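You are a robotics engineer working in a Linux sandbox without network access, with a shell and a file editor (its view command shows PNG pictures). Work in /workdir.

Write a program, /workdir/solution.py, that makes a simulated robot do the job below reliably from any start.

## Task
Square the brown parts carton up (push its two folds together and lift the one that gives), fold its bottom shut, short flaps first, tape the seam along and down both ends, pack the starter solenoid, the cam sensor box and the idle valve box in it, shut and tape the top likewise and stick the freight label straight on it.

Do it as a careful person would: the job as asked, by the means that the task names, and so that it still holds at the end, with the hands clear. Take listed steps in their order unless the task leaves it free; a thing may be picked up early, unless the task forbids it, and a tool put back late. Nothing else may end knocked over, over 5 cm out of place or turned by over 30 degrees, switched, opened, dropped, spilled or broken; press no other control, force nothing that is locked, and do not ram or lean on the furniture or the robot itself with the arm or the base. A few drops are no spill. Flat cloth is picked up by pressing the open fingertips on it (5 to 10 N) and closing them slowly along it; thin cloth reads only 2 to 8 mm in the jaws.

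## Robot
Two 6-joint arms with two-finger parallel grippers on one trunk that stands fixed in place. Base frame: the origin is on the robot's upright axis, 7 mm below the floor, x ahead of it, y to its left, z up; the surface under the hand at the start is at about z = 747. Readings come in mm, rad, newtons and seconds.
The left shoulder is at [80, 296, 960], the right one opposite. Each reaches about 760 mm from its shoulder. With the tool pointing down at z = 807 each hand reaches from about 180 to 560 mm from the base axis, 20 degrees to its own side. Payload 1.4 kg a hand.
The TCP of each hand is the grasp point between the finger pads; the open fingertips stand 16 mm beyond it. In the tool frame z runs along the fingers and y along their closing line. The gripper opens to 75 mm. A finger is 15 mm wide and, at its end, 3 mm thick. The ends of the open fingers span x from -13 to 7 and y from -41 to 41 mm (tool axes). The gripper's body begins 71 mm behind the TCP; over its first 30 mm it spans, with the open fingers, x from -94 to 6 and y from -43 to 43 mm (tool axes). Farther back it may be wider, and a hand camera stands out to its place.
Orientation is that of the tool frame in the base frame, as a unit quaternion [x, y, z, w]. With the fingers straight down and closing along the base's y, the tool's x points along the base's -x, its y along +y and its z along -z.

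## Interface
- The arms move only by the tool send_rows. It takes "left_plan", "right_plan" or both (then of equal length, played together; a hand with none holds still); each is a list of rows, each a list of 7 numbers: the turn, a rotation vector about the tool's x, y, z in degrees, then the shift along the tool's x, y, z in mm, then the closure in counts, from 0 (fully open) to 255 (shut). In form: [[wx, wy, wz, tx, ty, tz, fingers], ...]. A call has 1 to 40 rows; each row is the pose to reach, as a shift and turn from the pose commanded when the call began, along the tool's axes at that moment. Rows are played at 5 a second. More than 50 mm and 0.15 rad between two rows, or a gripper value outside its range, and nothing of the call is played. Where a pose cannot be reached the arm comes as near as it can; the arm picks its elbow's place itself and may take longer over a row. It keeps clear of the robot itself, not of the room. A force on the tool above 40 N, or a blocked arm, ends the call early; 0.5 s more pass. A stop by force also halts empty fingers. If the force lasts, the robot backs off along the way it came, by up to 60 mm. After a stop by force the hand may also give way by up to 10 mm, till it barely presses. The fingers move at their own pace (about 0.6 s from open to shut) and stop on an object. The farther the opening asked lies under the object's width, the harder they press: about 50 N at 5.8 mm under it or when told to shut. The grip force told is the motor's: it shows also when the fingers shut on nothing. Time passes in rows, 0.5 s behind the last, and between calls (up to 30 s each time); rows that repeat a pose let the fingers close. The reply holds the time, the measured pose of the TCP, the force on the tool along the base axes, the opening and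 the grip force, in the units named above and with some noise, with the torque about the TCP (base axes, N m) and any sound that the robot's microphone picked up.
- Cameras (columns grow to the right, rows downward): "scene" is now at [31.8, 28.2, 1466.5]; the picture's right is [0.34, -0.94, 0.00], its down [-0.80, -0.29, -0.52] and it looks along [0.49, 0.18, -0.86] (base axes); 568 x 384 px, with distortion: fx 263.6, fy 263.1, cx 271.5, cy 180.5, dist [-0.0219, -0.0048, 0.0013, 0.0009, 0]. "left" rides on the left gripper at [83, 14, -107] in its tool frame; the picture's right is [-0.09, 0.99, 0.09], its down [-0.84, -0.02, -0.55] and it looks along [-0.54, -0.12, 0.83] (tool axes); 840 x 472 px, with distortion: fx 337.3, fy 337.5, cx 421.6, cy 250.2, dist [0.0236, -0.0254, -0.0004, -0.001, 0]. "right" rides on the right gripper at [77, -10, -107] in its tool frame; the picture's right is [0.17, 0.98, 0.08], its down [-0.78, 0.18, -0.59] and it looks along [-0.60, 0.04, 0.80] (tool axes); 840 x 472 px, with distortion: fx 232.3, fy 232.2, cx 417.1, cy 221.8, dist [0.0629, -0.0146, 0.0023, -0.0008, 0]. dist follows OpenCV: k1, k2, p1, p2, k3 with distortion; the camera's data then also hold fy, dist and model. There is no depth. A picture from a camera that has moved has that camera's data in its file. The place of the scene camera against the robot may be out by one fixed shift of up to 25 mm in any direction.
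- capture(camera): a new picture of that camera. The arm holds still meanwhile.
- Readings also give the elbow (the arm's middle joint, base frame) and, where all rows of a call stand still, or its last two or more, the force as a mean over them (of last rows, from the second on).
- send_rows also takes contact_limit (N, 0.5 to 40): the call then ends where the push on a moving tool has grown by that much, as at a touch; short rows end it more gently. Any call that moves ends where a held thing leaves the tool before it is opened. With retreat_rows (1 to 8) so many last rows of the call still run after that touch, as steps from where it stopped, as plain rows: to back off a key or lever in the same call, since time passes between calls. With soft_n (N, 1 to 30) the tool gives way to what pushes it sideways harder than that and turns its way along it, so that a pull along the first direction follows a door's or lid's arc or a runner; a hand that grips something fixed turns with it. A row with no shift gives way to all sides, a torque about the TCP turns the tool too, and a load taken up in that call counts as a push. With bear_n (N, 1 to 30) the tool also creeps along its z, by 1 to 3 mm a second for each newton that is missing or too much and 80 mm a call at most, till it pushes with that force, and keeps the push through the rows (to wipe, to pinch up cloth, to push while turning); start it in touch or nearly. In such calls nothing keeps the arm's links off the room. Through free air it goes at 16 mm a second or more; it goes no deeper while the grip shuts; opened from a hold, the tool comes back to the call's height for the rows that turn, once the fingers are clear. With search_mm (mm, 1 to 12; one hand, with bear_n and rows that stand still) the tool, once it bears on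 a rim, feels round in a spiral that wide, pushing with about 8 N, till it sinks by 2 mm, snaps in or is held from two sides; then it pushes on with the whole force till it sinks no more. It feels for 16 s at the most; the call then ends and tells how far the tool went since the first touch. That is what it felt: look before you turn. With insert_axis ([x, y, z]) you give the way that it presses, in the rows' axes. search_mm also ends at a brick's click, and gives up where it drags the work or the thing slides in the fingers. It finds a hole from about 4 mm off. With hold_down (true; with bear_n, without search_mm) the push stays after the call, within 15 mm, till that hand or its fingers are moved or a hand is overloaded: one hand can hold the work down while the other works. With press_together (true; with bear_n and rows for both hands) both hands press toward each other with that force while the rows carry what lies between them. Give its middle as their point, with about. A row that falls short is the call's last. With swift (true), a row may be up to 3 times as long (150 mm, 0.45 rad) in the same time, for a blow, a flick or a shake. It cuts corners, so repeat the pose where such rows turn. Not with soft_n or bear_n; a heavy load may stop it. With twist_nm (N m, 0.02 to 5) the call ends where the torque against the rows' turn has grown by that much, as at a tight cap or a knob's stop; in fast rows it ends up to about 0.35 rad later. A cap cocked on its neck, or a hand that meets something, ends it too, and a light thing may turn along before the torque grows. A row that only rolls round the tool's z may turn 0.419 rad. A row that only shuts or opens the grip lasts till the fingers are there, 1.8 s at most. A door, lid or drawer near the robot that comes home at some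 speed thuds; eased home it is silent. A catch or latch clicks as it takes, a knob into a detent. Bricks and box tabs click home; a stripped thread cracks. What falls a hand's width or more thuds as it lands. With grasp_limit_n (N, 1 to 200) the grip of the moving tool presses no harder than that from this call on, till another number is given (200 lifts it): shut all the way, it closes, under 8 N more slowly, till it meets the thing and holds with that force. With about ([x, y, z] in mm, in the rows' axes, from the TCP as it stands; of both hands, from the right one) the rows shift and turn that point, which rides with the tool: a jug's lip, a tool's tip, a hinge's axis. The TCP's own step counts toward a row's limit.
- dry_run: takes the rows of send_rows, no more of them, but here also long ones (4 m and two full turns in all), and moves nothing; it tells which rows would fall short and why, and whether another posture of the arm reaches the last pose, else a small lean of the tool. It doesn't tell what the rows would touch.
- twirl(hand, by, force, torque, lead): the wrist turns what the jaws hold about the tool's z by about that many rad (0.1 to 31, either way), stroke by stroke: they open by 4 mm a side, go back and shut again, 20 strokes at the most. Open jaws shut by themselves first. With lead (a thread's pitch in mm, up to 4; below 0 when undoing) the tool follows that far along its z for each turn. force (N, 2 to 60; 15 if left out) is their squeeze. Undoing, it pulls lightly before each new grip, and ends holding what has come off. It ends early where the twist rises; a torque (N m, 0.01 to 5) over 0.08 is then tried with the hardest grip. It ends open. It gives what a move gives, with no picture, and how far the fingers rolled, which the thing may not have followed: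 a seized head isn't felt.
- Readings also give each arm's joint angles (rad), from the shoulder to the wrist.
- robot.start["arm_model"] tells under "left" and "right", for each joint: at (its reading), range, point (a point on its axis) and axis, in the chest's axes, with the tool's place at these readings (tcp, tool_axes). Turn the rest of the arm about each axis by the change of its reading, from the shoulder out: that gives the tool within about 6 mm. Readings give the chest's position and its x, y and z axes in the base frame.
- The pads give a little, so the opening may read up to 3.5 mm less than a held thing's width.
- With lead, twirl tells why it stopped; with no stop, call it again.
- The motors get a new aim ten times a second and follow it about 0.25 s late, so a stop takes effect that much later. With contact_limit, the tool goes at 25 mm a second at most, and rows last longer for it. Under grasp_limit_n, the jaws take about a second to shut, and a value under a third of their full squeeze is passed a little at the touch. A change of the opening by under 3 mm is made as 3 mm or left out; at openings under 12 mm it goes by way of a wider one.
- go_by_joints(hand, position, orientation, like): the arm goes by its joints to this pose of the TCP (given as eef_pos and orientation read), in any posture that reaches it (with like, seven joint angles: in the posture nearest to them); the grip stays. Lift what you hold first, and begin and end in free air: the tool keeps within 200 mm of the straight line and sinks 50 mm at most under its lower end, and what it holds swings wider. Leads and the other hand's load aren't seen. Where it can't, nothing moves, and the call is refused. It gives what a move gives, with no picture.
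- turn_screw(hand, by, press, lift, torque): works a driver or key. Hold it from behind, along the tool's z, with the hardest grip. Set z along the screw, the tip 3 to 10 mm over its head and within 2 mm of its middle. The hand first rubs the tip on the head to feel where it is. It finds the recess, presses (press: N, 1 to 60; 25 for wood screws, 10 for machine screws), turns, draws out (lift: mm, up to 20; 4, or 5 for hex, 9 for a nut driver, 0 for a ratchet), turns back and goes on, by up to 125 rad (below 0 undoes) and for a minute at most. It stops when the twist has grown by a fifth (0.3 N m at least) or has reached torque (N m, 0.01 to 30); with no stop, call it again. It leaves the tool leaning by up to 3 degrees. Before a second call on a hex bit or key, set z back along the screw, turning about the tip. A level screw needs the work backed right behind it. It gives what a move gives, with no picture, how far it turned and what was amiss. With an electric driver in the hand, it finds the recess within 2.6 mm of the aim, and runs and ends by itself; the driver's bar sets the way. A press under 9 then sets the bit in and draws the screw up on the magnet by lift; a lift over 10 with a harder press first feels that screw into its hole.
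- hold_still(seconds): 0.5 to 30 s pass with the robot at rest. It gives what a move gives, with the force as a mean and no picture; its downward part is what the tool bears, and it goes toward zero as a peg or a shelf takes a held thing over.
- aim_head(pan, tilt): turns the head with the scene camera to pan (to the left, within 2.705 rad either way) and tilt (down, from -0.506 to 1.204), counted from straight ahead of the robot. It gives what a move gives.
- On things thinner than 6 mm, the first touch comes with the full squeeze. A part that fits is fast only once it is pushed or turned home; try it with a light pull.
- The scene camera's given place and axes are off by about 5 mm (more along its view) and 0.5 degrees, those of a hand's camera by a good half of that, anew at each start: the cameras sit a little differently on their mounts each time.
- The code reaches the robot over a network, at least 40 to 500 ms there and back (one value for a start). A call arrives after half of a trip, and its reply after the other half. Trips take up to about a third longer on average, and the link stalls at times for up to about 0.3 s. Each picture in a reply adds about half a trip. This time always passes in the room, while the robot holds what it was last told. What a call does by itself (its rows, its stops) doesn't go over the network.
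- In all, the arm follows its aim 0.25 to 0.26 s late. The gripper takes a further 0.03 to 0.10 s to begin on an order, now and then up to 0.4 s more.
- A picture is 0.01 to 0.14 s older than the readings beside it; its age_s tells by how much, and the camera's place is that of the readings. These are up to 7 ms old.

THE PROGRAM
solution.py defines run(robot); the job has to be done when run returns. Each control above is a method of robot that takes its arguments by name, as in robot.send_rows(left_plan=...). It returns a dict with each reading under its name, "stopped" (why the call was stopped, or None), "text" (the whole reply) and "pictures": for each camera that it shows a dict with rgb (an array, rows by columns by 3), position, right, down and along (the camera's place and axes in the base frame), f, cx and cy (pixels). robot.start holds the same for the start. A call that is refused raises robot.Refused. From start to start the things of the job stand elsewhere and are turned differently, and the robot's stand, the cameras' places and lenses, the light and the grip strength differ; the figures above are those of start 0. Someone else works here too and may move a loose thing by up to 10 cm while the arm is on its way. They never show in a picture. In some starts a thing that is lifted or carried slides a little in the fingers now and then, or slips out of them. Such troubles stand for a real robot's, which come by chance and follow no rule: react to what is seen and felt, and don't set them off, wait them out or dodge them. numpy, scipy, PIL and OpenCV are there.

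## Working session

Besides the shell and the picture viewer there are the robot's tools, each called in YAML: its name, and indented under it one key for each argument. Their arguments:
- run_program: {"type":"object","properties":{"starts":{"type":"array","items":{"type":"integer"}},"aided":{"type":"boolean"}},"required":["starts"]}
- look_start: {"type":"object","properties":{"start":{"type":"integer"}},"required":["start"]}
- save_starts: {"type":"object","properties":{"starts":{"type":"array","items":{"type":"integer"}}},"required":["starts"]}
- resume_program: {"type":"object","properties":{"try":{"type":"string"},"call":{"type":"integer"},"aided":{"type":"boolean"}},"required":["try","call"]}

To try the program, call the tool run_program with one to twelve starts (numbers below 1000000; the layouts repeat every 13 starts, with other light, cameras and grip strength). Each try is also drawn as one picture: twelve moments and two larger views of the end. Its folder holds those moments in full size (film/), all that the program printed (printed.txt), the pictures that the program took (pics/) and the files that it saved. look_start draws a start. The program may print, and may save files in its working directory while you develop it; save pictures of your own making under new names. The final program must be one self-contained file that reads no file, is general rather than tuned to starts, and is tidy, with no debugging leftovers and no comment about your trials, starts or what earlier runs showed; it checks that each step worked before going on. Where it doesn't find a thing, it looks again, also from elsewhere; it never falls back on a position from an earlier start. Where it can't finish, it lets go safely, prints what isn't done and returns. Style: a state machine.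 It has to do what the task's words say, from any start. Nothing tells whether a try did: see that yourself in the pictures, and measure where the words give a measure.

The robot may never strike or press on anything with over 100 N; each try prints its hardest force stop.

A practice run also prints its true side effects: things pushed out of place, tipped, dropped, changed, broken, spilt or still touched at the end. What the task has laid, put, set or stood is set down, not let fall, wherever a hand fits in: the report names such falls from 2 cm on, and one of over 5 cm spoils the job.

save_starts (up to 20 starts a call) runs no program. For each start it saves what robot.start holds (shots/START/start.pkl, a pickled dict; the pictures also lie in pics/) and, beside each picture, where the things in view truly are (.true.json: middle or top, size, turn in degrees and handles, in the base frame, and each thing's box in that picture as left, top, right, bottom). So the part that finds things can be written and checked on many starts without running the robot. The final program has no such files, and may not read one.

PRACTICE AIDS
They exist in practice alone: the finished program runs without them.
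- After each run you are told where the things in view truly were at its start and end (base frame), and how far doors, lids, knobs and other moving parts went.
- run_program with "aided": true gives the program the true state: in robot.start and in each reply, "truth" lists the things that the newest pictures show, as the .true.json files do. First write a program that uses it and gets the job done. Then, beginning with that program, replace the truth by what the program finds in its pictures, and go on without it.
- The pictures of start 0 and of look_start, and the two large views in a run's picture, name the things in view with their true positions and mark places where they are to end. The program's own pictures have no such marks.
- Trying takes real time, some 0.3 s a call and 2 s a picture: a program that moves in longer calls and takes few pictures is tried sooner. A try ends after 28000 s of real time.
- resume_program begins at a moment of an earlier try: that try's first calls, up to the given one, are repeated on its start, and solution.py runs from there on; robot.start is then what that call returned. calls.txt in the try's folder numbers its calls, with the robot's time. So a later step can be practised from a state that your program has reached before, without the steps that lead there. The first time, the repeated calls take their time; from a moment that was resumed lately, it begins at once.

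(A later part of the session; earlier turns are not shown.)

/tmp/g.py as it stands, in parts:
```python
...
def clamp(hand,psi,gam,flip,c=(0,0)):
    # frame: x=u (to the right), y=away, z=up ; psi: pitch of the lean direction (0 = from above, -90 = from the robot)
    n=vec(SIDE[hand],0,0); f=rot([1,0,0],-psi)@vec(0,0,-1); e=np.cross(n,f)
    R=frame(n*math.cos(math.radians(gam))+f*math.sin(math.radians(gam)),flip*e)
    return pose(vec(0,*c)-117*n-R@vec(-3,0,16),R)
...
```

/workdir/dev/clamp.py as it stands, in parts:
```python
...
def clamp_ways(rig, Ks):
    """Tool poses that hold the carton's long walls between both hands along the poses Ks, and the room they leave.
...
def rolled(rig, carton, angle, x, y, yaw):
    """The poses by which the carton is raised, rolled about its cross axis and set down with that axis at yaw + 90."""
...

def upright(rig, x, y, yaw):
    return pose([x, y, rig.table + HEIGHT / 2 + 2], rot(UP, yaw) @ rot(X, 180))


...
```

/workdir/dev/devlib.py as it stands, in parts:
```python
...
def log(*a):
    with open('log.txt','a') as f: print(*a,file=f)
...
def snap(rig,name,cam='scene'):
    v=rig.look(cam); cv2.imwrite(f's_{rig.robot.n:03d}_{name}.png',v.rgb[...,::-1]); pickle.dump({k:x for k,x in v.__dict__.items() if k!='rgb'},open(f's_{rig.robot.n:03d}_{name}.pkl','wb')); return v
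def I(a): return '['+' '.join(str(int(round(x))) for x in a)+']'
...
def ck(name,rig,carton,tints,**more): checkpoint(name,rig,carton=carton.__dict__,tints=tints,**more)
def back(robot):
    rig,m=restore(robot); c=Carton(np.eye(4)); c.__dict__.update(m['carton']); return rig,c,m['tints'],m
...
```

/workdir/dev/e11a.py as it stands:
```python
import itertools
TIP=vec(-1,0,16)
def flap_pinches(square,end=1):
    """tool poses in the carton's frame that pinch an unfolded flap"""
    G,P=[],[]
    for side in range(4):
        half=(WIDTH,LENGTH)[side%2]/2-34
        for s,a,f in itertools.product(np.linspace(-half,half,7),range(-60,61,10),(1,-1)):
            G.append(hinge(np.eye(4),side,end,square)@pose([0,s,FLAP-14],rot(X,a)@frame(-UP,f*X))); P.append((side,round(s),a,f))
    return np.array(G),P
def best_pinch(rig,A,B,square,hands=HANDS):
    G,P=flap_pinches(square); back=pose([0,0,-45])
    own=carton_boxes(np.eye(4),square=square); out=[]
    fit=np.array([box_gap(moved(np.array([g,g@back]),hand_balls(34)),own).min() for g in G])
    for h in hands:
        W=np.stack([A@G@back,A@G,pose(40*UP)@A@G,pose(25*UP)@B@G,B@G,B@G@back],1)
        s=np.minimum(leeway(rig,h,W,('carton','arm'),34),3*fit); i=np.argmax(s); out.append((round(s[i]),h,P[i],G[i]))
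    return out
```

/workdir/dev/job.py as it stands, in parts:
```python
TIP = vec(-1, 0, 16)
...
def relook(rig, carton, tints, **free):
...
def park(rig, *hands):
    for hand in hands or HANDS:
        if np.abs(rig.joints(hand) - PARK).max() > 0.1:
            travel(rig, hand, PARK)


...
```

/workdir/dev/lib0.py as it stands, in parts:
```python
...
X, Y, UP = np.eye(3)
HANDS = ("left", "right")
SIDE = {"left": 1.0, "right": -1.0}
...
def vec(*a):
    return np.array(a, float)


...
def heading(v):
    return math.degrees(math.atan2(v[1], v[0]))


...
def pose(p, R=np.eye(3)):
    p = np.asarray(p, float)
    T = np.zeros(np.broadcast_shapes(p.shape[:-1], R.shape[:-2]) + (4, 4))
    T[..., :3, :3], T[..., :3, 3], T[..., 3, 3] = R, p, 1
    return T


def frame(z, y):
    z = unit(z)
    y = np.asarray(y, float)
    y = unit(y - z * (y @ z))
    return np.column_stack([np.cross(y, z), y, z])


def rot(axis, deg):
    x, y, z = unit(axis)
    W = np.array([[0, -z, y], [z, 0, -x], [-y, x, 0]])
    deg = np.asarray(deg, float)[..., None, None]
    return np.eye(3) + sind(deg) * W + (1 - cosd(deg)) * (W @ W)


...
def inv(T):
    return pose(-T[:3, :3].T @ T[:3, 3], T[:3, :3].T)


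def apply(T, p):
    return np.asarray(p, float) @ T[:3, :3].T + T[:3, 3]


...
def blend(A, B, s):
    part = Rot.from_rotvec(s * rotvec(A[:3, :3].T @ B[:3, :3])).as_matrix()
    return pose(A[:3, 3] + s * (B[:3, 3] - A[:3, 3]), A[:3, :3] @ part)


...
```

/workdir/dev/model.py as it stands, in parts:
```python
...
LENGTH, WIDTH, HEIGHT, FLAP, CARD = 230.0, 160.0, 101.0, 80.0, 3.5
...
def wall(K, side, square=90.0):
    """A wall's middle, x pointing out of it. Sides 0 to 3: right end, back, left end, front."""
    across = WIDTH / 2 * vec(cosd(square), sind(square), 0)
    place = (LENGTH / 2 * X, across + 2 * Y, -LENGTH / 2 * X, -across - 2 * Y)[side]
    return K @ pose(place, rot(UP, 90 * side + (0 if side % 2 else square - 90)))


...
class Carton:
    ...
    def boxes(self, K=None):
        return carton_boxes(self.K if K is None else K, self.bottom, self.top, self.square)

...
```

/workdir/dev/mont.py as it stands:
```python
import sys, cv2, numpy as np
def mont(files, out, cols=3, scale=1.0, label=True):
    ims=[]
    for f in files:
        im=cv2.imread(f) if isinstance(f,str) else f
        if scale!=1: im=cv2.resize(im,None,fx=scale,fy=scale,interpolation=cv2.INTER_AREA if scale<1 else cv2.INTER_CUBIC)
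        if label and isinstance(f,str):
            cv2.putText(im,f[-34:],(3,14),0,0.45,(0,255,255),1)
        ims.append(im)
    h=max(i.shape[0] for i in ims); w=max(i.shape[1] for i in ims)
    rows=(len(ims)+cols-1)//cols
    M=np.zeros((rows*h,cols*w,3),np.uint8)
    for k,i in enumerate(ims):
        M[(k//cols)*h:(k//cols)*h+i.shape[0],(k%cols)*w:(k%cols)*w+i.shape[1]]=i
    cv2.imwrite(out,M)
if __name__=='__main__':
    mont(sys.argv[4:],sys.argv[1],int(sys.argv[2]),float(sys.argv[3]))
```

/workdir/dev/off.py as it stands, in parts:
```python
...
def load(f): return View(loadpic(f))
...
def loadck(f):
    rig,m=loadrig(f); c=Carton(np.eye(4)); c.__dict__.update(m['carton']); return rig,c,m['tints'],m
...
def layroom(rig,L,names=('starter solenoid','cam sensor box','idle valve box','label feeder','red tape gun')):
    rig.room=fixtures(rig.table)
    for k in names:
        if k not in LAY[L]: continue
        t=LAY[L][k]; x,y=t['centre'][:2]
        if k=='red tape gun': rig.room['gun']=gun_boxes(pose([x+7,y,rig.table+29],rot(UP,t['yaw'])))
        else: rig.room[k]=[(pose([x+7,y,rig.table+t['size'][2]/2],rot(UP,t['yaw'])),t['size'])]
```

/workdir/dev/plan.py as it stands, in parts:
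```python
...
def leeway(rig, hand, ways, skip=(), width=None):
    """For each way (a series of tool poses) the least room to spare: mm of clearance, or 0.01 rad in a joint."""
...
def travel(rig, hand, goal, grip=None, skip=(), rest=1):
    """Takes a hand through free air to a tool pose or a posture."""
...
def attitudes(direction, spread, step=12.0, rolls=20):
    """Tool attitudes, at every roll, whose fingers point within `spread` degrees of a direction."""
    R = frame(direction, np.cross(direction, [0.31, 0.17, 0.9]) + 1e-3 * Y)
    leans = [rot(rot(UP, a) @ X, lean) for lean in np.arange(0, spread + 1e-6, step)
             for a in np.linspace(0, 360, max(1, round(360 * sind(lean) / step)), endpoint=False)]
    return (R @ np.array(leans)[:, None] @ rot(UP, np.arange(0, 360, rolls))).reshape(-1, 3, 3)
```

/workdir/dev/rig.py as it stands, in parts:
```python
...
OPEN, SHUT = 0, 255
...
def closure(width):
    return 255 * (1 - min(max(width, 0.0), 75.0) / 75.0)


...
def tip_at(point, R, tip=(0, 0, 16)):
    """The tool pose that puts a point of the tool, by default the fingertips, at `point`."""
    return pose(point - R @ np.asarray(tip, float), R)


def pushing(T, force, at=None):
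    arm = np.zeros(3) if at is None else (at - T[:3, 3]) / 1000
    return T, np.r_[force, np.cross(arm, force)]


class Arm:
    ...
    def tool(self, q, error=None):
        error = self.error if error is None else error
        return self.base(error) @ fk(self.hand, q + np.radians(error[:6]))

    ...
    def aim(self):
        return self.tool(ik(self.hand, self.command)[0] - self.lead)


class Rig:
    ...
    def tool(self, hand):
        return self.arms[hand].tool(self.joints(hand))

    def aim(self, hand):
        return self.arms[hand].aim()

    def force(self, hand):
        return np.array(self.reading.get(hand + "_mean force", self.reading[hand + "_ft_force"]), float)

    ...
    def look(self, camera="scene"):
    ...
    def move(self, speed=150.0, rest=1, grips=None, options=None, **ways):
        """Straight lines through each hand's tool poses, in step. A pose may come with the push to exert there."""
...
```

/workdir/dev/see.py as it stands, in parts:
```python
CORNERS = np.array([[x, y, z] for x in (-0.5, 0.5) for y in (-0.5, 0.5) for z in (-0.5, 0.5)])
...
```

View /tmp/m.jpg

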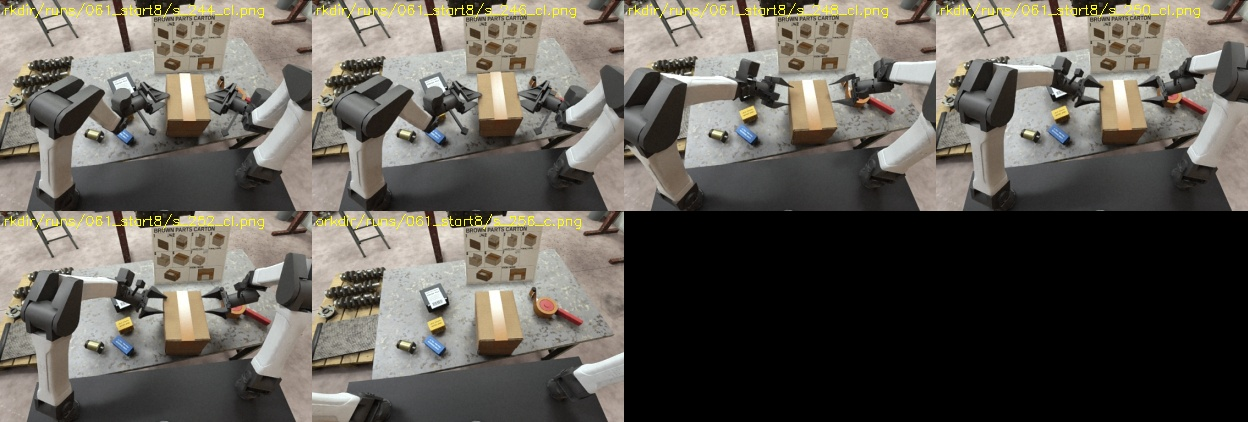

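```bash
cd /workdir; cat > dev/e36.py <<'EOF'
def main(robot):
    rig,c,tints,m=back(robot)
    Ks=rolled(rig,c,90,370,-140,-5); Ks=[pose(10*UP*(0<k<7))@K for k,K in enumerate(Ks)]; ways,_=clamp_ways(rig,Ks)
    for h in HANDS: travel(rig,h,ways[h][0],closure(68),rest=0)
    P={h:TIP-34*np.sign(ways[h][0][2,1])*Y for h in HANDS}
    def key(h,s,f=12):
        k=int(s); T=blend(ways[h][k+1],ways[h][k+2],s-k); K=blend(Ks[k],Ks[min(k+1,7)],s-k)
        return pushing(T,-f*SIDE[h]*np.sign(K[1,1])*K[:3,1]+1.5*(0<s<7)*UP,apply(T,P[h]))
    rig.move(speed=70,**{h:[ways[h][1],key(h,0)] for h in HANDS})
    for s in (0,1,1,1.5,2,2.5,3,4,5,6,7):
        rig.move(speed=60,**{h:key(h,s) for h in HANDS}); rig.look(); t=rig.robot.truth
        log(s,*[I(apply(rig.tool(h),P[h]))+I(apply(rig.tool(h),P[h])-apply(rig.aim(h),P[h]))+I(rig.force(h)) for h in HANDS],[I(t[k]['centre']) for k in ('carton','back wall','front bottom flap') if k in rig.robot.fresh],rig.heard)
        if s>2 and s<5 and t['carton']['centre'][2]<866: return
    rig.move(speed=50,**{h:list(ways[h][-2:]) for h in HANDS}); c.K=Ks[-1]; rig.room['carton']=c.boxes(); park(rig); relook(rig,c,tints)
    ck('end',rig,c,tints,**{k:m[k] for k in 'ABG'})
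EOF
./b dev/e36.py runs/057_start8/ck_dragged.pkl | grep -E "call|roll|Err|Fail"
```

```text
call 240
```

resume_program:
  try: "057_start8"
  call: 240
  aided: true

```text
start 8: the program ran to its end; ended at 533 s after 15 calls; force stops 0; side effects: wj carton is still touched; wj carton back is still touched; picture: runs/062_start8/film.png
truly, at the start (base frame, mm): brown parts carton middle [378.0, -123.0, 734.0], turned -96.0 degrees; starter solenoid middle [320.0, 281.0, 756.0], turned 68.0 degrees; brown parts carton inside top [334.0, -118.0, 816.0], turned -96.0 degrees; cam sensor box middle [309.0, 148.0, 752.0], turned 46.0 degrees; idle valve box middle [412.0, 137.0, 757.0], turned 110.0 degrees; freight label middle [549.0, 137.0, 808.0], turned -69.0 degrees; brown parts carton left wall middle [382.0, -88.0, 741.0], turned to 2.0 degrees (shut 90.0, open 0.0); brown parts carton front bottom flap middle [287.0, -113.0, 734.0], turned to 0.0 degrees (shut 90.0, open 0.0); brown parts carton left bottom flap middle [295.0, -79.0, 741.0], turned to 0.0 degrees (shut 90.0, open 0.0); brown parts carton back wall middle [362.0, -282.0, 744.0], turned to 178.0 degrees (shut 90.0, open 0.0); brown parts carton front top flap middle [469.0, -132.0, 734.0], turned to 0.0 degrees (shut 90.0, open 0.0); brown parts carton left top flap middle [469.0, -97.0, 741.0], turned to 0.0 degrees (shut 90.0, open 0.0); brown parts carton back bottom flap middle [271.0, -272.0, 744.0], turned to 0.0 degrees (shut 90.0, open 0.0); brown parts carton back top flap middle [453.0, -291.0, 744.0], turned to 0.0 degrees (shut 90.0, open 0.0); label feeder middle [574.0, 146.0, 770.0], turned -69.0 degrees; red tape gun middle [470.0, -464.0, 761.0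], turned -20.0 degrees
truly, at the end (base frame, mm): brown parts carton middle [368.0, -67.0, 862.0], turned 180.0 degrees; starter solenoid middle [320.0, 281.0, 756.0], turned 68.0 degrees; brown parts carton inside top [368.0, -137.0, 922.0], turned 180.0 degrees; cam sensor box middle [309.0, 148.0, 752.0], turned 46.0 degrees; idle valve box middle [412.0, 138.0, 757.0], turned 109.0 degrees; freight label middle [549.0, 137.0, 808.0], turned -69.0 degrees; brown parts carton front bottom flap middle [368.0, -96.0, 919.0], turned to 90.3 degrees (shut 90.0, open 0.0); brown parts carton back bottom flap middle [368.0, -176.0, 937.0], turned to 90.2 degrees (shut 90.0, open 0.0); brown parts carton back wall middle [368.0, -227.0, 896.0], turned to 90.1 degrees (shut 90.0, open 0.0); brown parts carton left bottom flap middle [444.0, -137.0, 924.0], turned to 90.0 degrees (shut 90.0, open 0.0); brown parts carton right bottom flap middle [292.0, -137.0, 925.0], turned to 90.0 degrees (shut 90.0, open 0.0); brown parts carton back top flap middle [367.0, -246.0, 807.0], turned to 0.6 degrees (shut 90.0, open 0.0); brown parts carton right wall middle [251.0, -146.0, 879.0], turned to 89.9 degrees (shut 90.0, open 0.0); brown parts carton right top flap middle [251.0, -165.0, 794.0], turned to 0.0 degrees (shut 90.0, open 0.0); red tape gun middle [438.0, -470.0, 761.0], turned 46.0 degrees; label feeder middle [574.0, 146.0, 770.0], turned -69.0 degrees
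truly, parts that move: brown parts carton left wall turns from 90 (shut) to 0 (open) degrees: 2 at the start, 2 to 89.9 on the way, 89.9 at the end; brown parts carton front bottom flap turns from 90 (shut) to 0 (open) degrees: 0 at the start, 0 to 90.3 on the way, 90.3 at the end; brown parts carton left bottom flap turns from 90 (shut) to 0 (open) degrees: 0 at the start, 0 to 90 on the way, 90 at the end; brown parts carton back wall turns from 90 (shut) to 0 (open) degrees: 178 at the start, 90.1 to 178 on the way, 90.1 at the end; brown parts carton front top flap turns from 90 (shut) to 0 (open) degrees: 0 at the start, 0 to 1.1 on the way, 1.1 at the end; brown parts carton left top flap turns from 90 (shut) to 0 (open) degrees: 0 at the start, 0 to 0 on the way, 0 at the end; brown parts carton back bottom flap turns from 90 (shut) to 0 (open) degrees: 0 at the start, 0 to 90.3 on the way, 90.2 at the end; brown parts carton back top flap turns from 90 (shut) to 0 (open) degrees: 0 at the start, 0 to 1.5 on the way, 0.6 at the end
```

```bash
cd /workdir; ./last 4 0.55 | sed 's/W=89.. //; s/[bflr]b=90 //g'
```

```text
/workdir/runs/062_start8
0 [411 -65 856][1 3 2][1 14 1] [393 -236 856][1 -2 2][-1 -14 0] ['[401 -67 864]', '[382 -230 864]', '[396 -107 915]'] []
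1 [412 -65 874][1 3 -5][2 13 -3] [395 -235 884][4 -1 5][-1 -12 0] ['[401 -66 880]', '[385 -229 891]', '[398 -103 933]'] []
1 [412 -65 874][1 3 -5][2 13 -2] [395 -235 884][4 -1 5][-1 -13 0] ['[401 -66 880]', '[385 -229 891]', '[398 -103 933]'] []
1.5 [406 -64 887][0 3 -5][0 13 -2] [390 -234 899][3 -1 7][-2 -13 0] ['[397 -65 893]', '[381 -227 905]', '[402 -103 945]'] []
2 [397 -62 895][-4 3 -12][0 12 -2] [385 -231 918][2 0 11][0 -12 1] ['[388 -65 884]', '[375 -226 909]', '[395 -98 939]'] []
2.5 [381 -60 891][-15 4 -23][0 11 -3] [383 -227 931][4 4 18][0 -12 2] ['[368 -67 862]', '[368 -227 896]', '[368 -96 919]'] []
```

```bash
cd /workdir; cat > dev/e36.py <<'EOF'
def main(robot):
    rig,c,tints,m=back(robot)
    Ks=rolled(rig,c,90,370,-140,-5); ways,_=clamp_ways(rig,Ks); G={h:inv(Ks[0])@ways[h][1] for h in HANDS}
    for h in HANDS: travel(rig,h,ways[h][0],closure(68),rest=0)
    P={h:TIP-34*np.sign(ways[h][0][2,1])*Y for h in HANDS}; fix={h:np.zeros(3) for h in HANDS}
    log([I(100*SIDE[h]*np.sign(c.K[1,1])*G[h][1,:3]) for h in HANDS])
    def key(h,K,w=1.3,f=6):
        T=pose(fix[h])@K@G[h]; return pushing(T,-f*SIDE[h]*np.sign(K[1,1])*K[:3,1]+w*UP,apply(T,P[h]))
    rig.move(speed=70,**{h:[ways[h][1],key(h,Ks[0],0)] for h in HANDS})
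    ax=c.K[:3,1]*np.sign(c.K[1,1])
    for up,a in ((15,0),(30,0),(45,0),(62,0),(62,9),(62,18),(62,30),(62,45),(60,60),(45,75),(15,90)):
        K=pose(c.K[:3,3]+up*UP-a/3*X,rot(ax,a)@c.K[:3,:3])
        rig.move(speed=60,**{h:key(h,K) for h in HANDS}); rig.look(); t=rig.robot.truth
        e={h:apply(rig.tool(h),P[h])-apply(K@G[h],P[h]) for h in HANDS}; d=(e['left']-e['right'])/2; d-=ax*(d@ax)
        fix['left']-=0.4*d; fix['right']+=0.4*d
        log(up,a,*[I(apply(rig.tool(h),P[h]))+I(e[h])+I(rig.force(h)) for h in HANDS],*[I(t[k]['centre']) for k in ('carton','back wall','front bottom flap') if k in rig.robot.fresh])
        if up>40 and t['carton']['centre'][2]<866: return
EOF
./b dev/e36.py runs/057_start8/ck_dragged.pkl | grep -E "call|roll|Err|Fail"
```

```text
call 240
```

resume_program:
  try: "057_start8"
  call: 240
  aided: true

```text
start 8: the program ran to its end; ended at 532 s after 15 calls; force stops 0; side effects: the hand isn't clear of wj carton; picture: runs/063_start8/film.png
truly, at the start (base frame, mm): brown parts carton middle [378.0, -123.0, 734.0], turned -96.0 degrees; starter solenoid middle [320.0, 281.0, 756.0], turned 68.0 degrees; brown parts carton inside top [334.0, -118.0, 816.0], turned -96.0 degrees; cam sensor box middle [309.0, 148.0, 752.0], turned 46.0 degrees; idle valve box middle [412.0, 137.0, 757.0], turned 110.0 degrees; freight label middle [549.0, 137.0, 808.0], turned -69.0 degrees; brown parts carton left wall middle [382.0, -88.0, 741.0], turned to 2.0 degrees (shut 90.0, open 0.0); brown parts carton front bottom flap middle [287.0, -113.0, 734.0], turned to 0.0 degrees (shut 90.0, open 0.0); brown parts carton left bottom flap middle [295.0, -79.0, 741.0], turned to 0.0 degrees (shut 90.0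, open 0.0); brown parts carton back wall middle [362.0, -282.0, 744.0], turned to 178.0 degrees (shut 90.0, open 0.0); brown parts carton front top flap middle [469.0, -132.0, 734.0], turned to 0.0 degrees (shut 90.0, open 0.0); brown parts carton left top flap middle [469.0, -97.0, 741.0], turned to 0.0 degrees (shut 90.0, open 0.0); brown parts carton back bottom flap middle [271.0, -272.0, 744.0], turned to 0.0 degrees (shut 90.0, open 0.0); brown parts carton back top flap middle [453.0, -291.0, 744.0], turned to 0.0 degrees (shut 90.0, open 0.0); label feeder middle [574.0, 146.0, 770.0], turned -69.0 degrees; red tape gun middle [470.0, -464.0, 761.0], turned -20.0 degrees
truly, at the end (base frame, mm): brown parts carton middle [373.0, -72.0, 864.0], turned 175.0 degrees; starter solenoid middle [320.0, 281.0, 756.0], turned 68.0 degrees; brown parts carton inside top [366.0, -154.0, 909.0], turned 175.0 degrees; cam sensor box middle [309.0, 148.0, 752.0], turned 46.0 degrees; idle valve box middle [412.0, 138.0, 757.0], turned 109.0 degrees; freight label middle [549.0, 137.0, 808.0], turned -69.0 degrees; brown parts carton back bottom flap middle [362.0, -195.0, 914.0], turned to 90.2 degrees (shut 90.0, open 0.0); brown parts carton front bottom flap middle [369.0, -113.0, 914.0], turned to 90.3 degrees (shut 90.0, open 0.0); brown parts carton back wall middle [358.0, -235.0, 864.0], turned to 90.2 degrees (shut 90.0, open 0.0); brown parts carton right bottom flap middle [290.0, -147.0, 911.0], turned to 90.0 degrees (shut 90.0, open 0.0); brown parts carton right wall middle [249.0, -143.0, 864.0], turned to 89.8 degrees (shut 90.0, open 0.0); brown parts carton back top flap middle [358.0, -234.0, 773.0], turned to 1.4 degrees (shut 90.0, open 0.0);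 brown parts carton front top flap middle [373.0, -73.0, 773.0], turned to 1.2 degrees (shut 90.0, open 0.0); brown parts carton right top flap middle [249.0, -143.0, 777.0], turned to 0.0 degrees (shut 90.0, open 0.0); red tape gun middle [438.0, -470.0, 761.0], turned 46.0 degrees; label feeder middle [574.0, 146.0, 770.0], turned -69.0 degrees
truly, parts that move: brown parts carton left wall turns from 90 (shut) to 0 (open) degrees: 2 at the start, 2 to 2 on the way, 2 at the end; brown parts carton front bottom flap turns from 90 (shut) to 0 (open) degrees: 0 at the start, 0 to 90.3 on the way, 90.3 at the end; brown parts carton left bottom flap turns from 90 (shut) to 0 (open) degrees: 0 at the start, 0 to 90 on the way, 90 at the end; brown parts carton back wall turns from 90 (shut) to 0 (open) degrees: 178 at the start, 90.1 to 178 on the way, 90.2 at the end; brown parts carton front top flap turns from 90 (shut) to 0 (open) degrees: 0 at the start, 0 to 1.2 on the way, 1.2 at the end; brown parts carton left top flap turns from 90 (shut) to 0 (open) degrees: 0 at the start, 0 to 0 on the way, 0 at the end; brown parts carton back bottom flap turns from 90 (shut) to 0 (open) degrees: 0 at the start, 0 to 90.3 on the way, 90.2 at the end; brown parts carton back top flap turns from 90 (shut) to 0 (open) degrees: 0 at the start, 0 to 1.5 on the way, 1.4 at the end
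```

```bash
cd /workdir; ./last 4 0.55
```

```text
/workdir/runs/063_start8
['[-58 19 -79]', '[-58 -19 -79]']
15 0 [415 -64 871][4 4 1][2 9 -2] [394 -236 872][3 -2 2][-1 -8 -1] [403 -67 878] [384 -229 880] [398 -107 929]
30 0 [416 -64 886][6 4 1][2 7 -1] [394 -236 886][3 -2 2][-1 -8 -1] [405 -67 893] [384 -229 894] [400 -107 944]
45 0 [416 -64 901][5 4 2][2 8 0] [395 -236 901][3 -2 2][-2 -7 -1] [404 -67 909] [384 -229 909] [400 -107 959]
62 0 [415 -63 918][5 5 2][1 7 -2] [394 -235 917][2 -2 1][-1 -7 -1] [404 -67 925] [383 -229 925] [399 -107 976]
62 9 [406 -64 911][0 3 -5][0 8 -2] [391 -236 920][4 -3 4][-1 -8 0] [396 -66 918] [382 -229 926] [402 -105 969]
62 18 [389 -82 931][-12 -15 14][0 0 -1] [375 -220 924][-7 14 7][-1 0 0] [373 -72 864] [358 -235 864] [369 -113 914]
```

```bash
cd /workdir; cat > /tmp/t1.py <<'EOF'
exec(open('/workdir/dev/off.py').read())
os.chdir('/tmp')
rig,c,tints,m=loadck('/workdir/runs/057_start8/ck_dragged.pkl')
W={h:wall(c.K,1 if SIDE[h]*c.K[1,1]>0 else 3)@pose([2,0,25]) for h in HANDS}
res={'left':'YYYYYYNNNN','right':'NNNNNNNNNN'}
for h in HANDS:
  for i,(sl,op,tw) in enumerate(((-34,20,0),(-34,0,0),(-20,0,0),(-20,20,0),(20,0,0),(20,20,0),(34,0,0),(34,20,0),(25,0,12),(25,40,12))):
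    if i%2: continue
    R=np.array([rot(X,r)@rot(UP,tw)@rot(Y,sl)@frame(-X,Y) for r in range(0,360,10)]); o=W[h]@tip_at(np.zeros(3),R,TIP)
    sp=leeway(rig,h,np.stack([o,pose(-40*UP)@o],1),('carton','arm'),op); r=R[np.argmax(sp)]
    print(h,res[h][i],'x',I(100*r[:,0]),'y',I(100*r[:,1]),'z',I(100*r[:,2]))
EOF
python3 /tmp/t1.py; cat dev/e11a.py | tail -12; for d in runs/01[3-9]* runs/02[0-4]*; do echo $d; grep -E "^\((-15|15), " $d/log.txt | cut -c1-75 | head -6; done 2>/dev/null | grep -B1 "^("
```

```text
left Y x [-56 72 41] y [0 50 -87] z [-83 -48 -28]
left Y x [-34 88 32] y [0 34 -94] z [-94 -32 -12]
left Y x [34 -81 -47] y [0 -50 87] z [-94 -30 -17]
left N x [56 0 -83] y [0 -100 0] z [-83 0 -56]
left N x [41 -75 -52] y [-21 -63 75] z [-89 -20 -42]
right N x [-56 -14 82] y [0 98 17] z [-83 10 -55]
right N x [-34 -47 81] y [0 87 50] z [-94 17 -30]
right N x [34 -16 -93] y [0 -98 17] z [-94 -6 -34]
right N x [56 0 -83] y [0 -100 0] z [-83 0 -56]
right N x [41 -39 -82] y [-21 -92 33] z [-89 3 -46]
        half=(WIDTH,LENGTH)[side%2]/2-34
        for s,a,f in itertools.product(np.linspace(-half,half,7),range(-60,61,10),(1,-1)):
            G.append(hinge(np.eye(4),side,end,square)@pose([0,s,FLAP-14],rot(X,a)@frame(-UP,f*X))); P.append((side,round(s),a,f))
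    return np.array(G),P
def best_pinch(rig,A,B,square,hands=HANDS):
    G,P=flap_pinches(square); back=pose([0,0,-45])
    own=carton_boxes(np.eye(4),square=square); out=[]
    fit=np.array([box_gap(moved(np.array([g,g@back]),hand_balls(34)),own).min() for g in G])
    for h in hands:
        W=np.stack([A@G@back,A@G,pose(40*UP)@A@G,pose(25*UP)@B@G,B@G,B@G@back],1)
        s=np.minimum(leeway(rig,h,W,('carton','arm'),34),3*fit); i=np.argmax(s); out.append((round(s[i]),h,P[i],G[i]))
    return out
runs/021_start8
(-15, 4) [-118 0 -12] [119 3 -11] [816.0, 816.0] [0 4 1] [0 -4 2] W=85.0  |
(15, 4) [-120 -2 9] [118 0 13] [835.0, 839.0] [0 5 -2] [-1 -4 -1] W=85.0  |
(-15, 4) [-119 3 -13] [119 1 -15] [816.0, 831.0] [1 5 1] [-1 -5 0] W=77.7  
(15, 4) [-115 1 16] [116 -2 13] [815.0, 858.0] [0 3 -1] [0 -3 -1] W=69.7  |
(-15, 4) [-123 0 -12] [119 2 -10] [814.0, 813.0] [0 9 3] [-1 -6 3] W=75.5  
(15, 4) [-116 2 16] [117 -1 13] [814.0, 838.0] [0 5 0] [0 -4 -1] W=69.6  |[
--
runs/024_start11
(-15, 4) [-116 2 -9] [118 2 -12] [820.0, None] [0 4 2] [-1 -4 0] W=75.9  |[
(15, 4) [-112 2 18] [114 -2 11] [819.0, None] [1 2 0] [1 -2 -1] W=66.1  |[ 
(15, 10) [-104 3 29] [107 -1 19] [816.0, None] [1 6 0] [0 -7 0] W=56.9  |[4
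```

```bash
cd /workdir; python3 - <<'EOF'
s=open('dev/clamp.py').read()
i=s.index('def upright')
new='''def clamp_way(rig, hand, Ks, rolls, point):
    """Tool poses that keep the fingertips at a point of a long wall while the carton rolls through the poses Ks.

    The fingers stay nearly level, as they hold best so, and may slant anew at each step: dynamic programming finds
    the series that leaves the arm most room. Gives that room, too."""
    out = SIDE[hand] * np.sign(Ks[0][1, 1]) * Y
    faces = np.array([pose(apply(K, point + (WIDTH / 2 + CARD + 2) * out), rot(UP, heading(K[:3, :3] @ out))) for K in Ks])
    faces = np.concatenate([faces[:1] @ pose(18 * X), faces, faces[-1:] @ pose(18 * X)])
    rolls = SIDE[hand] * np.r_[rolls[0], rolls, rolls[-1]]
    R = attitudes(-X, 33, 8, 15).reshape(-1, 24, 3, 3)
    R = R[np.abs(R[:, 0, 2, 2]) < 0.22]
    change = np.linalg.norm(R[:, None, 0, :, 2] - R[:, 0, :, 2], axis=2)
    change = np.where(change > 0.2, 1e9, 0.1 * change ** 2)
    R = np.swapaxes(R, 0, 1)[:, None] @ rot(UP, -rolls)[:, None]
    tools = faces[:, None] @ tip_at(np.zeros(3), R, TIP)
    spare = leeway(rig, hand, tools.reshape(-1, 1, 4, 4), ("carton", "arm"), 0.0).reshape(tools.shape[:3])
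    cost = np.exp(-np.clip(spare, -30, 25) / 5) + 0.01 * R[..., 0, 2]
    total, before = cost[:, 0], []
    for k in range(1, len(rolls)):
        steps = total[:, None] + change
        before.append(steps.argmin(2))
        total = steps.min(2) + cost[:, k]
    start, last = np.unravel_index(total.argmin(), total.shape)
    path = [last]
    for came_from in before[::-1]:
        path.insert(0, came_from[start, path[0]])
    steps = np.arange(len(rolls))
    return tools[start, steps, path], spare[start, steps, path].min()


def roll_plan(rig, carton, angle, x, y, yaw):
    """How the carton is raised, rolled about its cross axis and set down at x, y: its poses, the hands', their room."""
    corners = np.concatenate([apply(T, CORNERS * size) for T, size in carton.boxes(np.eye(4))])
    axis, Ks = carton.K[:3, 1] * np.sign(carton.K[1, 1]), []
    point = vec(0, 0, -30) - 8 * np.sign(angle) * np.cross(axis, UP) @ carton.K[:3, :3]
    shares = np.r_[0, np.linspace(0, 1, 1 + abs(angle) // 18), 1]
    for k, share in enumerate(shares):
        R = rot(UP, share * (yaw + 90 - heading(axis))) @ rot(axis, share * angle) @ carton.K[:3, :3]
        place = carton.K[:2, 3] + share * (vec(x, y) - carton.K[:2, 3])
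        Ks.append(pose([*place, rig.table + 14 * (0 < k < len(shares) - 1) - (corners @ R[2]).min()], R))
    found = {h: clamp_way(rig, h, Ks, 0.9 * angle * shares, point) for h in HANDS}
    return Ks, {h: way for h, (way, _) in found.items()}, min(room for _, room in found.values())


def roll_over(rig, carton, Ks, ways, force=6.0):
    """Takes the carton between the fingertips and leads it through the poses Ks."""
    for hand in HANDS:
        travel(rig, hand, ways[hand][0], SHUT, rest=0)
    keys = {h: [pushing(T, -force * SIDE[h] * np.sign(K[1, 1]) * K[:3, 1] + 1.3 * (0 < k < len(Ks) - 1) * UP, apply(T, TIP))
                for k, (T, K) in enumerate(zip(ways[h][1:], Ks))] for h in HANDS}

    def rep(tag):
        snap(rig, 'cl')
        log(tag, *[I(apply(rig.tool(h), TIP) - apply(rig.aim(h), TIP)) + I(rig.force(h)) for h in HANDS], I(Ks[tag - 1][:3, 3]), I(rig.robot.truth['carton']['centre']))
    rig.move(speed=70, **{h: [ways[h][1], keys[h][0]] for h in HANDS})
    for a in range(1, len(Ks), 2):
        rig.move(speed=110, **{h: keys[h][a:a + 2] for h in HANDS}); rep(min(a + 2, len(Ks)))
    rig.move(speed=50, **{h: list(ways[h][-2:]) for h in HANDS})
    carton.K = Ks[-1]
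    rig.room["carton"] = carton.boxes()
    park(rig)


'''
open('dev/clamp.py','w').write(new+s[i:])
EOF
cat > /tmp/t1.py <<'EOF'
exec(open('/workdir/dev/off.py').read())
os.chdir('/tmp')
rig,c,tints,m=loadck('/workdir/runs/056_start8/ck_taped.pkl'); c.square=90
for x,y,yaw in ((400,-150,-7),(360,-150,0),(380,-180,-5)):
  for g in ((355,-112,0),(355,-140,-4),(380,-180,-5)):
    out=[]
    for L in (8,9,7,12):
        layroom(rig,L); c.K=pose([x,y,rig.table+130.5],rot(UP,180+yaw))
        out.append(tuple(round(roll_plan(rig,c,a,*g)[2]) for a in (180,-180)))
    print(x,y,yaw,g,out)
EOF
python3 /tmp/t1.py
cat > dev/e34.py <<'EOF'
def main(robot):
    rig,c,tints,m=back(robot)
    Ks,ways,r=max((roll_plan(rig,c,a,355,-112,0) for a in (180,-180)),key=lambda p:p[2]); log('roll',r)
    roll_over(rig,c,Ks,ways); relook(rig,c,tints); ck('up',rig,c,tints,**{k:m[k] for k in 'ABG'})
EOF
./b dev/e34.py runs/057_start8/ck_dragged.pkl | grep -E "call|roll|Err|Fail"
```

```text
400 -150 -7 (355, -112, 0) [(4, 6), (5, 9), (11, 4), (11, 13)]
400 -150 -7 (355, -140, -4) [(4, 6), (5, 7), (11, 11), (11, 15)]
400 -150 -7 (380, -180, -5) [(4, 3), (11, 10), (11, 13), (11, 15)]
360 -150 0 (355, -112, 0) [(4, 6), (4, 9), (4, 5), (4, 13)]
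360 -150 0 (355, -140, -4) [(-2, 6), (5, 7), (5, 11), (5, 16)]
360 -150 0 (380, -180, -5) [(-3, -2), (8, 7), (8, 16), (8, 18)]
380 -180 -5 (355, -112, 0) [(4, 6), (4, 9), (4, 6), (4, 13)]
380 -180 -5 (355, -140, -4) [(-2, 6), (5, 7), (5, 11), (5, 16)]
380 -180 -5 (380, -180, -5) [(-3, 1), (8, 10), (8, 18), (8, 19)]
call 240
fake: roll 10.611336551523326
```

resume_program:
  try: "057_start8"
  call: 240
  aided: true

```text
start 8: the program ran to its end; ended at 560 s after 19 calls; force stops 0; side effects: none; picture: runs/064_start8/film.png
truly, at the start (base frame, mm): brown parts carton middle [378.0, -123.0, 734.0], turned -96.0 degrees; starter solenoid middle [320.0, 281.0, 756.0], turned 68.0 degrees; brown parts carton inside top [334.0, -118.0, 816.0], turned -96.0 degrees; cam sensor box middle [309.0, 148.0, 752.0], turned 46.0 degrees; idle valve box middle [412.0, 137.0, 757.0], turned 110.0 degrees; freight label middle [549.0, 137.0, 808.0], turned -69.0 degrees; brown parts carton left wall middle [382.0, -88.0, 741.0], turned to 2.0 degrees (shut 90.0, open 0.0); brown parts carton front bottom flap middle [287.0, -113.0, 734.0], turned to 0.0 degrees (shut 90.0, open 0.0); brown parts carton left bottom flap middle [295.0, -79.0, 741.0], turned to 0.0 degrees (shut 90.0, open 0.0); brown parts carton back wall middle [362.0, -282.0, 744.0], turned to 178.0 degrees (shut 90.0, open 0.0); brown parts carton front top flap middle [469.0, -132.0, 734.0], turned to 0.0 degrees (shut 90.0, open 0.0); brown parts carton left top flap middle [469.0, -97.0, 741.0], turned to 0.0 degrees (shut 90.0, open 0.0); brown parts carton back bottom flap middle [271.0, -272.0, 744.0], turned to 0.0 degrees (shut 90.0, open 0.0); brown parts carton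 back top flap middle [453.0, -291.0, 744.0], turned to 0.0 degrees (shut 90.0, open 0.0); label feeder middle [574.0, 146.0, 770.0], turned -69.0 degrees; red tape gun middle [470.0, -464.0, 761.0], turned -20.0 degrees
truly, at the end (base frame, mm): brown parts carton middle [334.0, -26.0, 785.0], turned 1.0 degrees; starter solenoid middle [320.0, 281.0, 756.0], turned 68.0 degrees; brown parts carton inside top [335.0, -108.0, 740.0], turned 1.0 degrees; cam sensor box middle [309.0, 148.0, 752.0], turned 46.0 degrees; idle valve box middle [412.0, 138.0, 757.0], turned 109.0 degrees; freight label middle [549.0, 137.0, 808.0], turned -69.0 degrees; red tape gun middle [438.0, -470.0, 761.0], turned 46.0 degrees
truly, parts that move: brown parts carton left wall turns from 90 (shut) to 0 (open) degrees: 2 at the start, 2 to 89.9 on the way, 89.9 at the end; brown parts carton front bottom flap turns from 90 (shut) to 0 (open) degrees: 0 at the start, 0 to 90.3 on the way, 90.2 at the end; brown parts carton left bottom flap turns from 90 (shut) to 0 (open) degrees: 0 at the start, 0 to 90 on the way, 90 at the end; brown parts carton back wall turns from 90 (shut) to 0 (open) degrees: 178 at the start, 90.1 to 178 on the way, 90.1 at the end; brown parts carton front top flap turns from 90 (shut) to 0 (open) degrees: 0 at the start, 0 to 0.1 on the way, 0 at the end; brown parts carton left top flap turns from 90 (shut) to 0 (open) degrees: 0 at the start, 0 to 1.1 on the way, 1.1 at the end; brown parts carton back bottom flap turns from 90 (shut) to 0 (open) degrees: 0 at the start, 0 to 90.3 on the way, 90.2 at the end; brown parts carton back top flap turns from 90 (shut) to 0 (open) degrees: 0 at the start, 0 to 1.5 on the way, 1 at the end
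```

```bash
cd /workdir; ./last 4 0.55 | sed 's/W=89.. //; s/[bflr]b=90 //g'
```

```text
/workdir/runs/064_start8
roll 10.611336551523326
3 [2 0 4][2 5 -3] [-1 2 3][-1 -5 -1] [396 -147 907] [396 -63 907]
5 [1 -1 3][0 6 -1] [1 1 2][0 -5 0] [387 -139 917] [370 -55 881]
7 [2 -2 6][0 6 -1] [0 1 1][0 -6 0] [378 -131 865] [345 -47 846]
9 [6 -2 9][1 6 1] [0 1 0][0 -4 -1] [369 -124 872] [334 -37 875]
11 [-1 0 1][0 7 -1] [-1 0 4][-1 -5 -1] [360 -116 833] [322 -31 845]
13 [-4 1 -2][0 5 0] [1 1 1][0 -4 0] [355 -112 787] [329 -28 793]
seen [351 -111 787] 1 moved [-4 1 0] 90 [90 90 90 90] [0 0 0 0] 0.71  |[334 -26 785] y1 t90
checkpoint up 259
```

View /tmp/m.jpg

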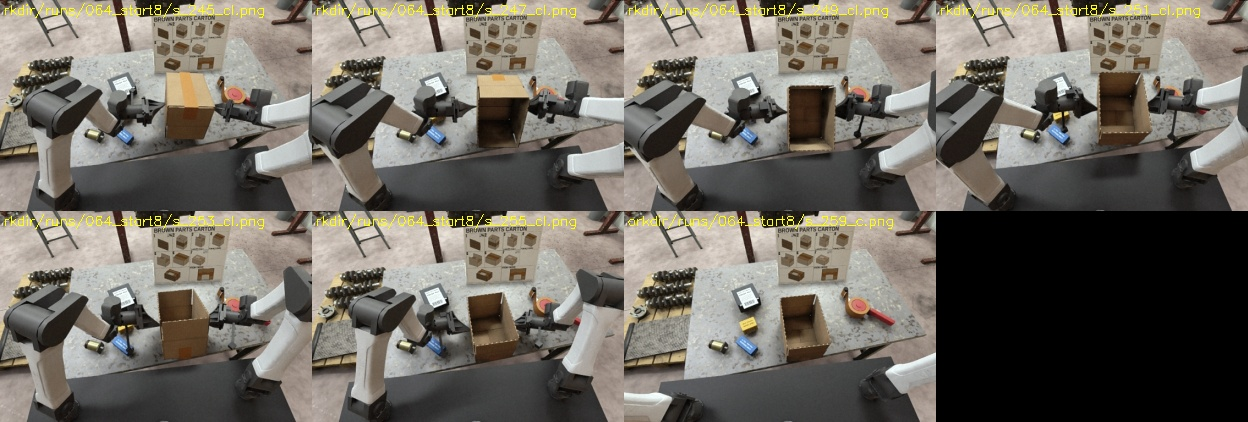

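save_starts:
  starts: [13,14,15,16,18,19,20,21,22,23,24,25,26,27,28,29,30,31,32,33]

```text
shots/13: start.pkl, pics/000_scene.true.json, pics/000_right.true.json, pics/000_left.true.json
shots/14: start.pkl, pics/000_scene.true.json, pics/000_right.true.json, pics/000_left.true.json
shots/15: start.pkl, pics/000_scene.true.json, pics/000_right.true.json, pics/000_left.true.json
shots/16: start.pkl, pics/000_scene.true.json, pics/000_right.true.json, pics/000_left.true.json
shots/18: start.pkl, pics/000_scene.true.json, pics/000_right.true.json, pics/000_left.true.json
shots/19: start.pkl, pics/000_scene.true.json, pics/000_right.true.json, pics/000_left.true.json
shots/20: start.pkl, pics/000_scene.true.json, pics/000_right.true.json, pics/000_left.true.json
shots/21: start.pkl, pics/000_scene.true.json, pics/000_right.true.json, pics/000_left.true.json
shots/22: start.pkl, pics/000_scene.true.json, pics/000_right.true.json, pics/000_left.true.json
shots/23: start.pkl, pics/000_scene.true.json, pics/000_right.true.json, pics/000_left.true.json
shots/24: start.pkl, pics/000_scene.true.json, pics/000_right.true.json, pics/000_left.true.json
shots/25: start.pkl, pics/000_scene.true.json, pics/000_right.true.json, pics/000_left.true.json
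shots/26: start.pkl, pics/000_scene.true.json, pics/000_right.true.json, pics/000_left.true.json
shots/27: start.pkl, pics/000_scene.true.json, pics/000_right.true.json, pics/000_left.true.json
shots/28: start.pkl, pics/000_scene.true.json, pics/000_right.true.json, pics/000_left.true.json
shots/29: start.pkl, pics/000_scene.true.json, pics/000_right.true.json, pics/000_left.true.json
shots/30: start.pkl, pics/000_scene.true.json, pics/000_right.true.json, pics/000_left.true.json
shots/31: start.pkl, pics/000_scene.true.json, pics/000_right.true.json, pics/000_left.true.json
shots/32: start.pkl, pics/000_scene.true.json, pics/000_right.true.json, pics/000_left.true.json
shots/33: start.pkl, pics/000_scene.true.json, pics/000_right.true.json, pics/000_left.true.json
```

```bash
cd /workdir; python3 - <<'EOF'
import json,glob
for L in range(13):
    seen={}
    for s in (L,L+13,L+26):
        for f in glob.glob(f'shots/{s}/pics/*.true.json'):
            d=json.load(open(f)); d=d['things'] if isinstance(d,dict) else d
            for t in d:
                if t['name'] in('starter solenoid','cam sensor box','idle valve box'): seen.setdefault(t['name'][:3],set()).add((*map(round,t['centre'][:2]),round(t['yaw']),*map(round,t['size']),t.get('tilt')))
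    print(L,*[str(v).replace(' ','') for k,v in sorted(seen.items())])
EOF
```

```text
0 {(445,380,40,93,42,37,0)} {(448,286,-88,69,51,46,0),(448,285,-88,69,51,46,0)} {(343,258,-37,105,53,49,0)}
1 {(401,310,66,100,45,40,0)} {(541,74,10,75,55,50,0)} {(403,139,-6,99,51,48,0)}
2 {(597,25,97,99,45,40,0)} {(606,248,-39,75,55,50,0)} {(512,120,-110,97,50,47,0)}
3 {(403,209,-46,102,46,41,0)} {(433,325,-55,77,56,51,0)} {(269,169,-92,96,49,49,0)}
4 {(398,67,-36,108,49,43,0)} {(515,100,-178,81,59,54,0)} {(523,266,67,102,52,47,0)}
5 {(529,245,124,94,42,37,0)} {(516,104,44,70,51,47,0)} {(384,223,78,92,47,48,0)}
6 {(575,363,-165,103,47,41,0)} {(439,149,-160,78,57,52,0)} {(554,126,176,100,51,46,0)}
7 {(339,111,102,103,47,41,0)} {(445,78,-4,78,57,52,0)} {(422,299,122,93,48,49,0)}
8 {(309,148,46,98,44,39,0)} {(412,137,110,74,54,49,0)} {(320,281,68,97,50,46,0)}
9 {(284,118,133,107,48,43,0),(284,119,133,107,48,43,0)} {(368,33,108,80,59,53,0),(368,32,108,80,59,53,0)} {(358,230,-124,92,47,45,0)}
10 {(281,241,118,99,45,40,0)} {(336,362,-166,74,54,49,0)} {(401,238,-20,93,47,47,0)}
11 {(608,79,121,94,42,37,0)} {(451,251,-146,70,51,47,0)} {(385,127,-130,106,54,48,0)}
12 {(354,73,-13,97,44,39,0)} {(506,108,21,73,53,48,0)} {(389,261,132,97,49,45,0)}
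```

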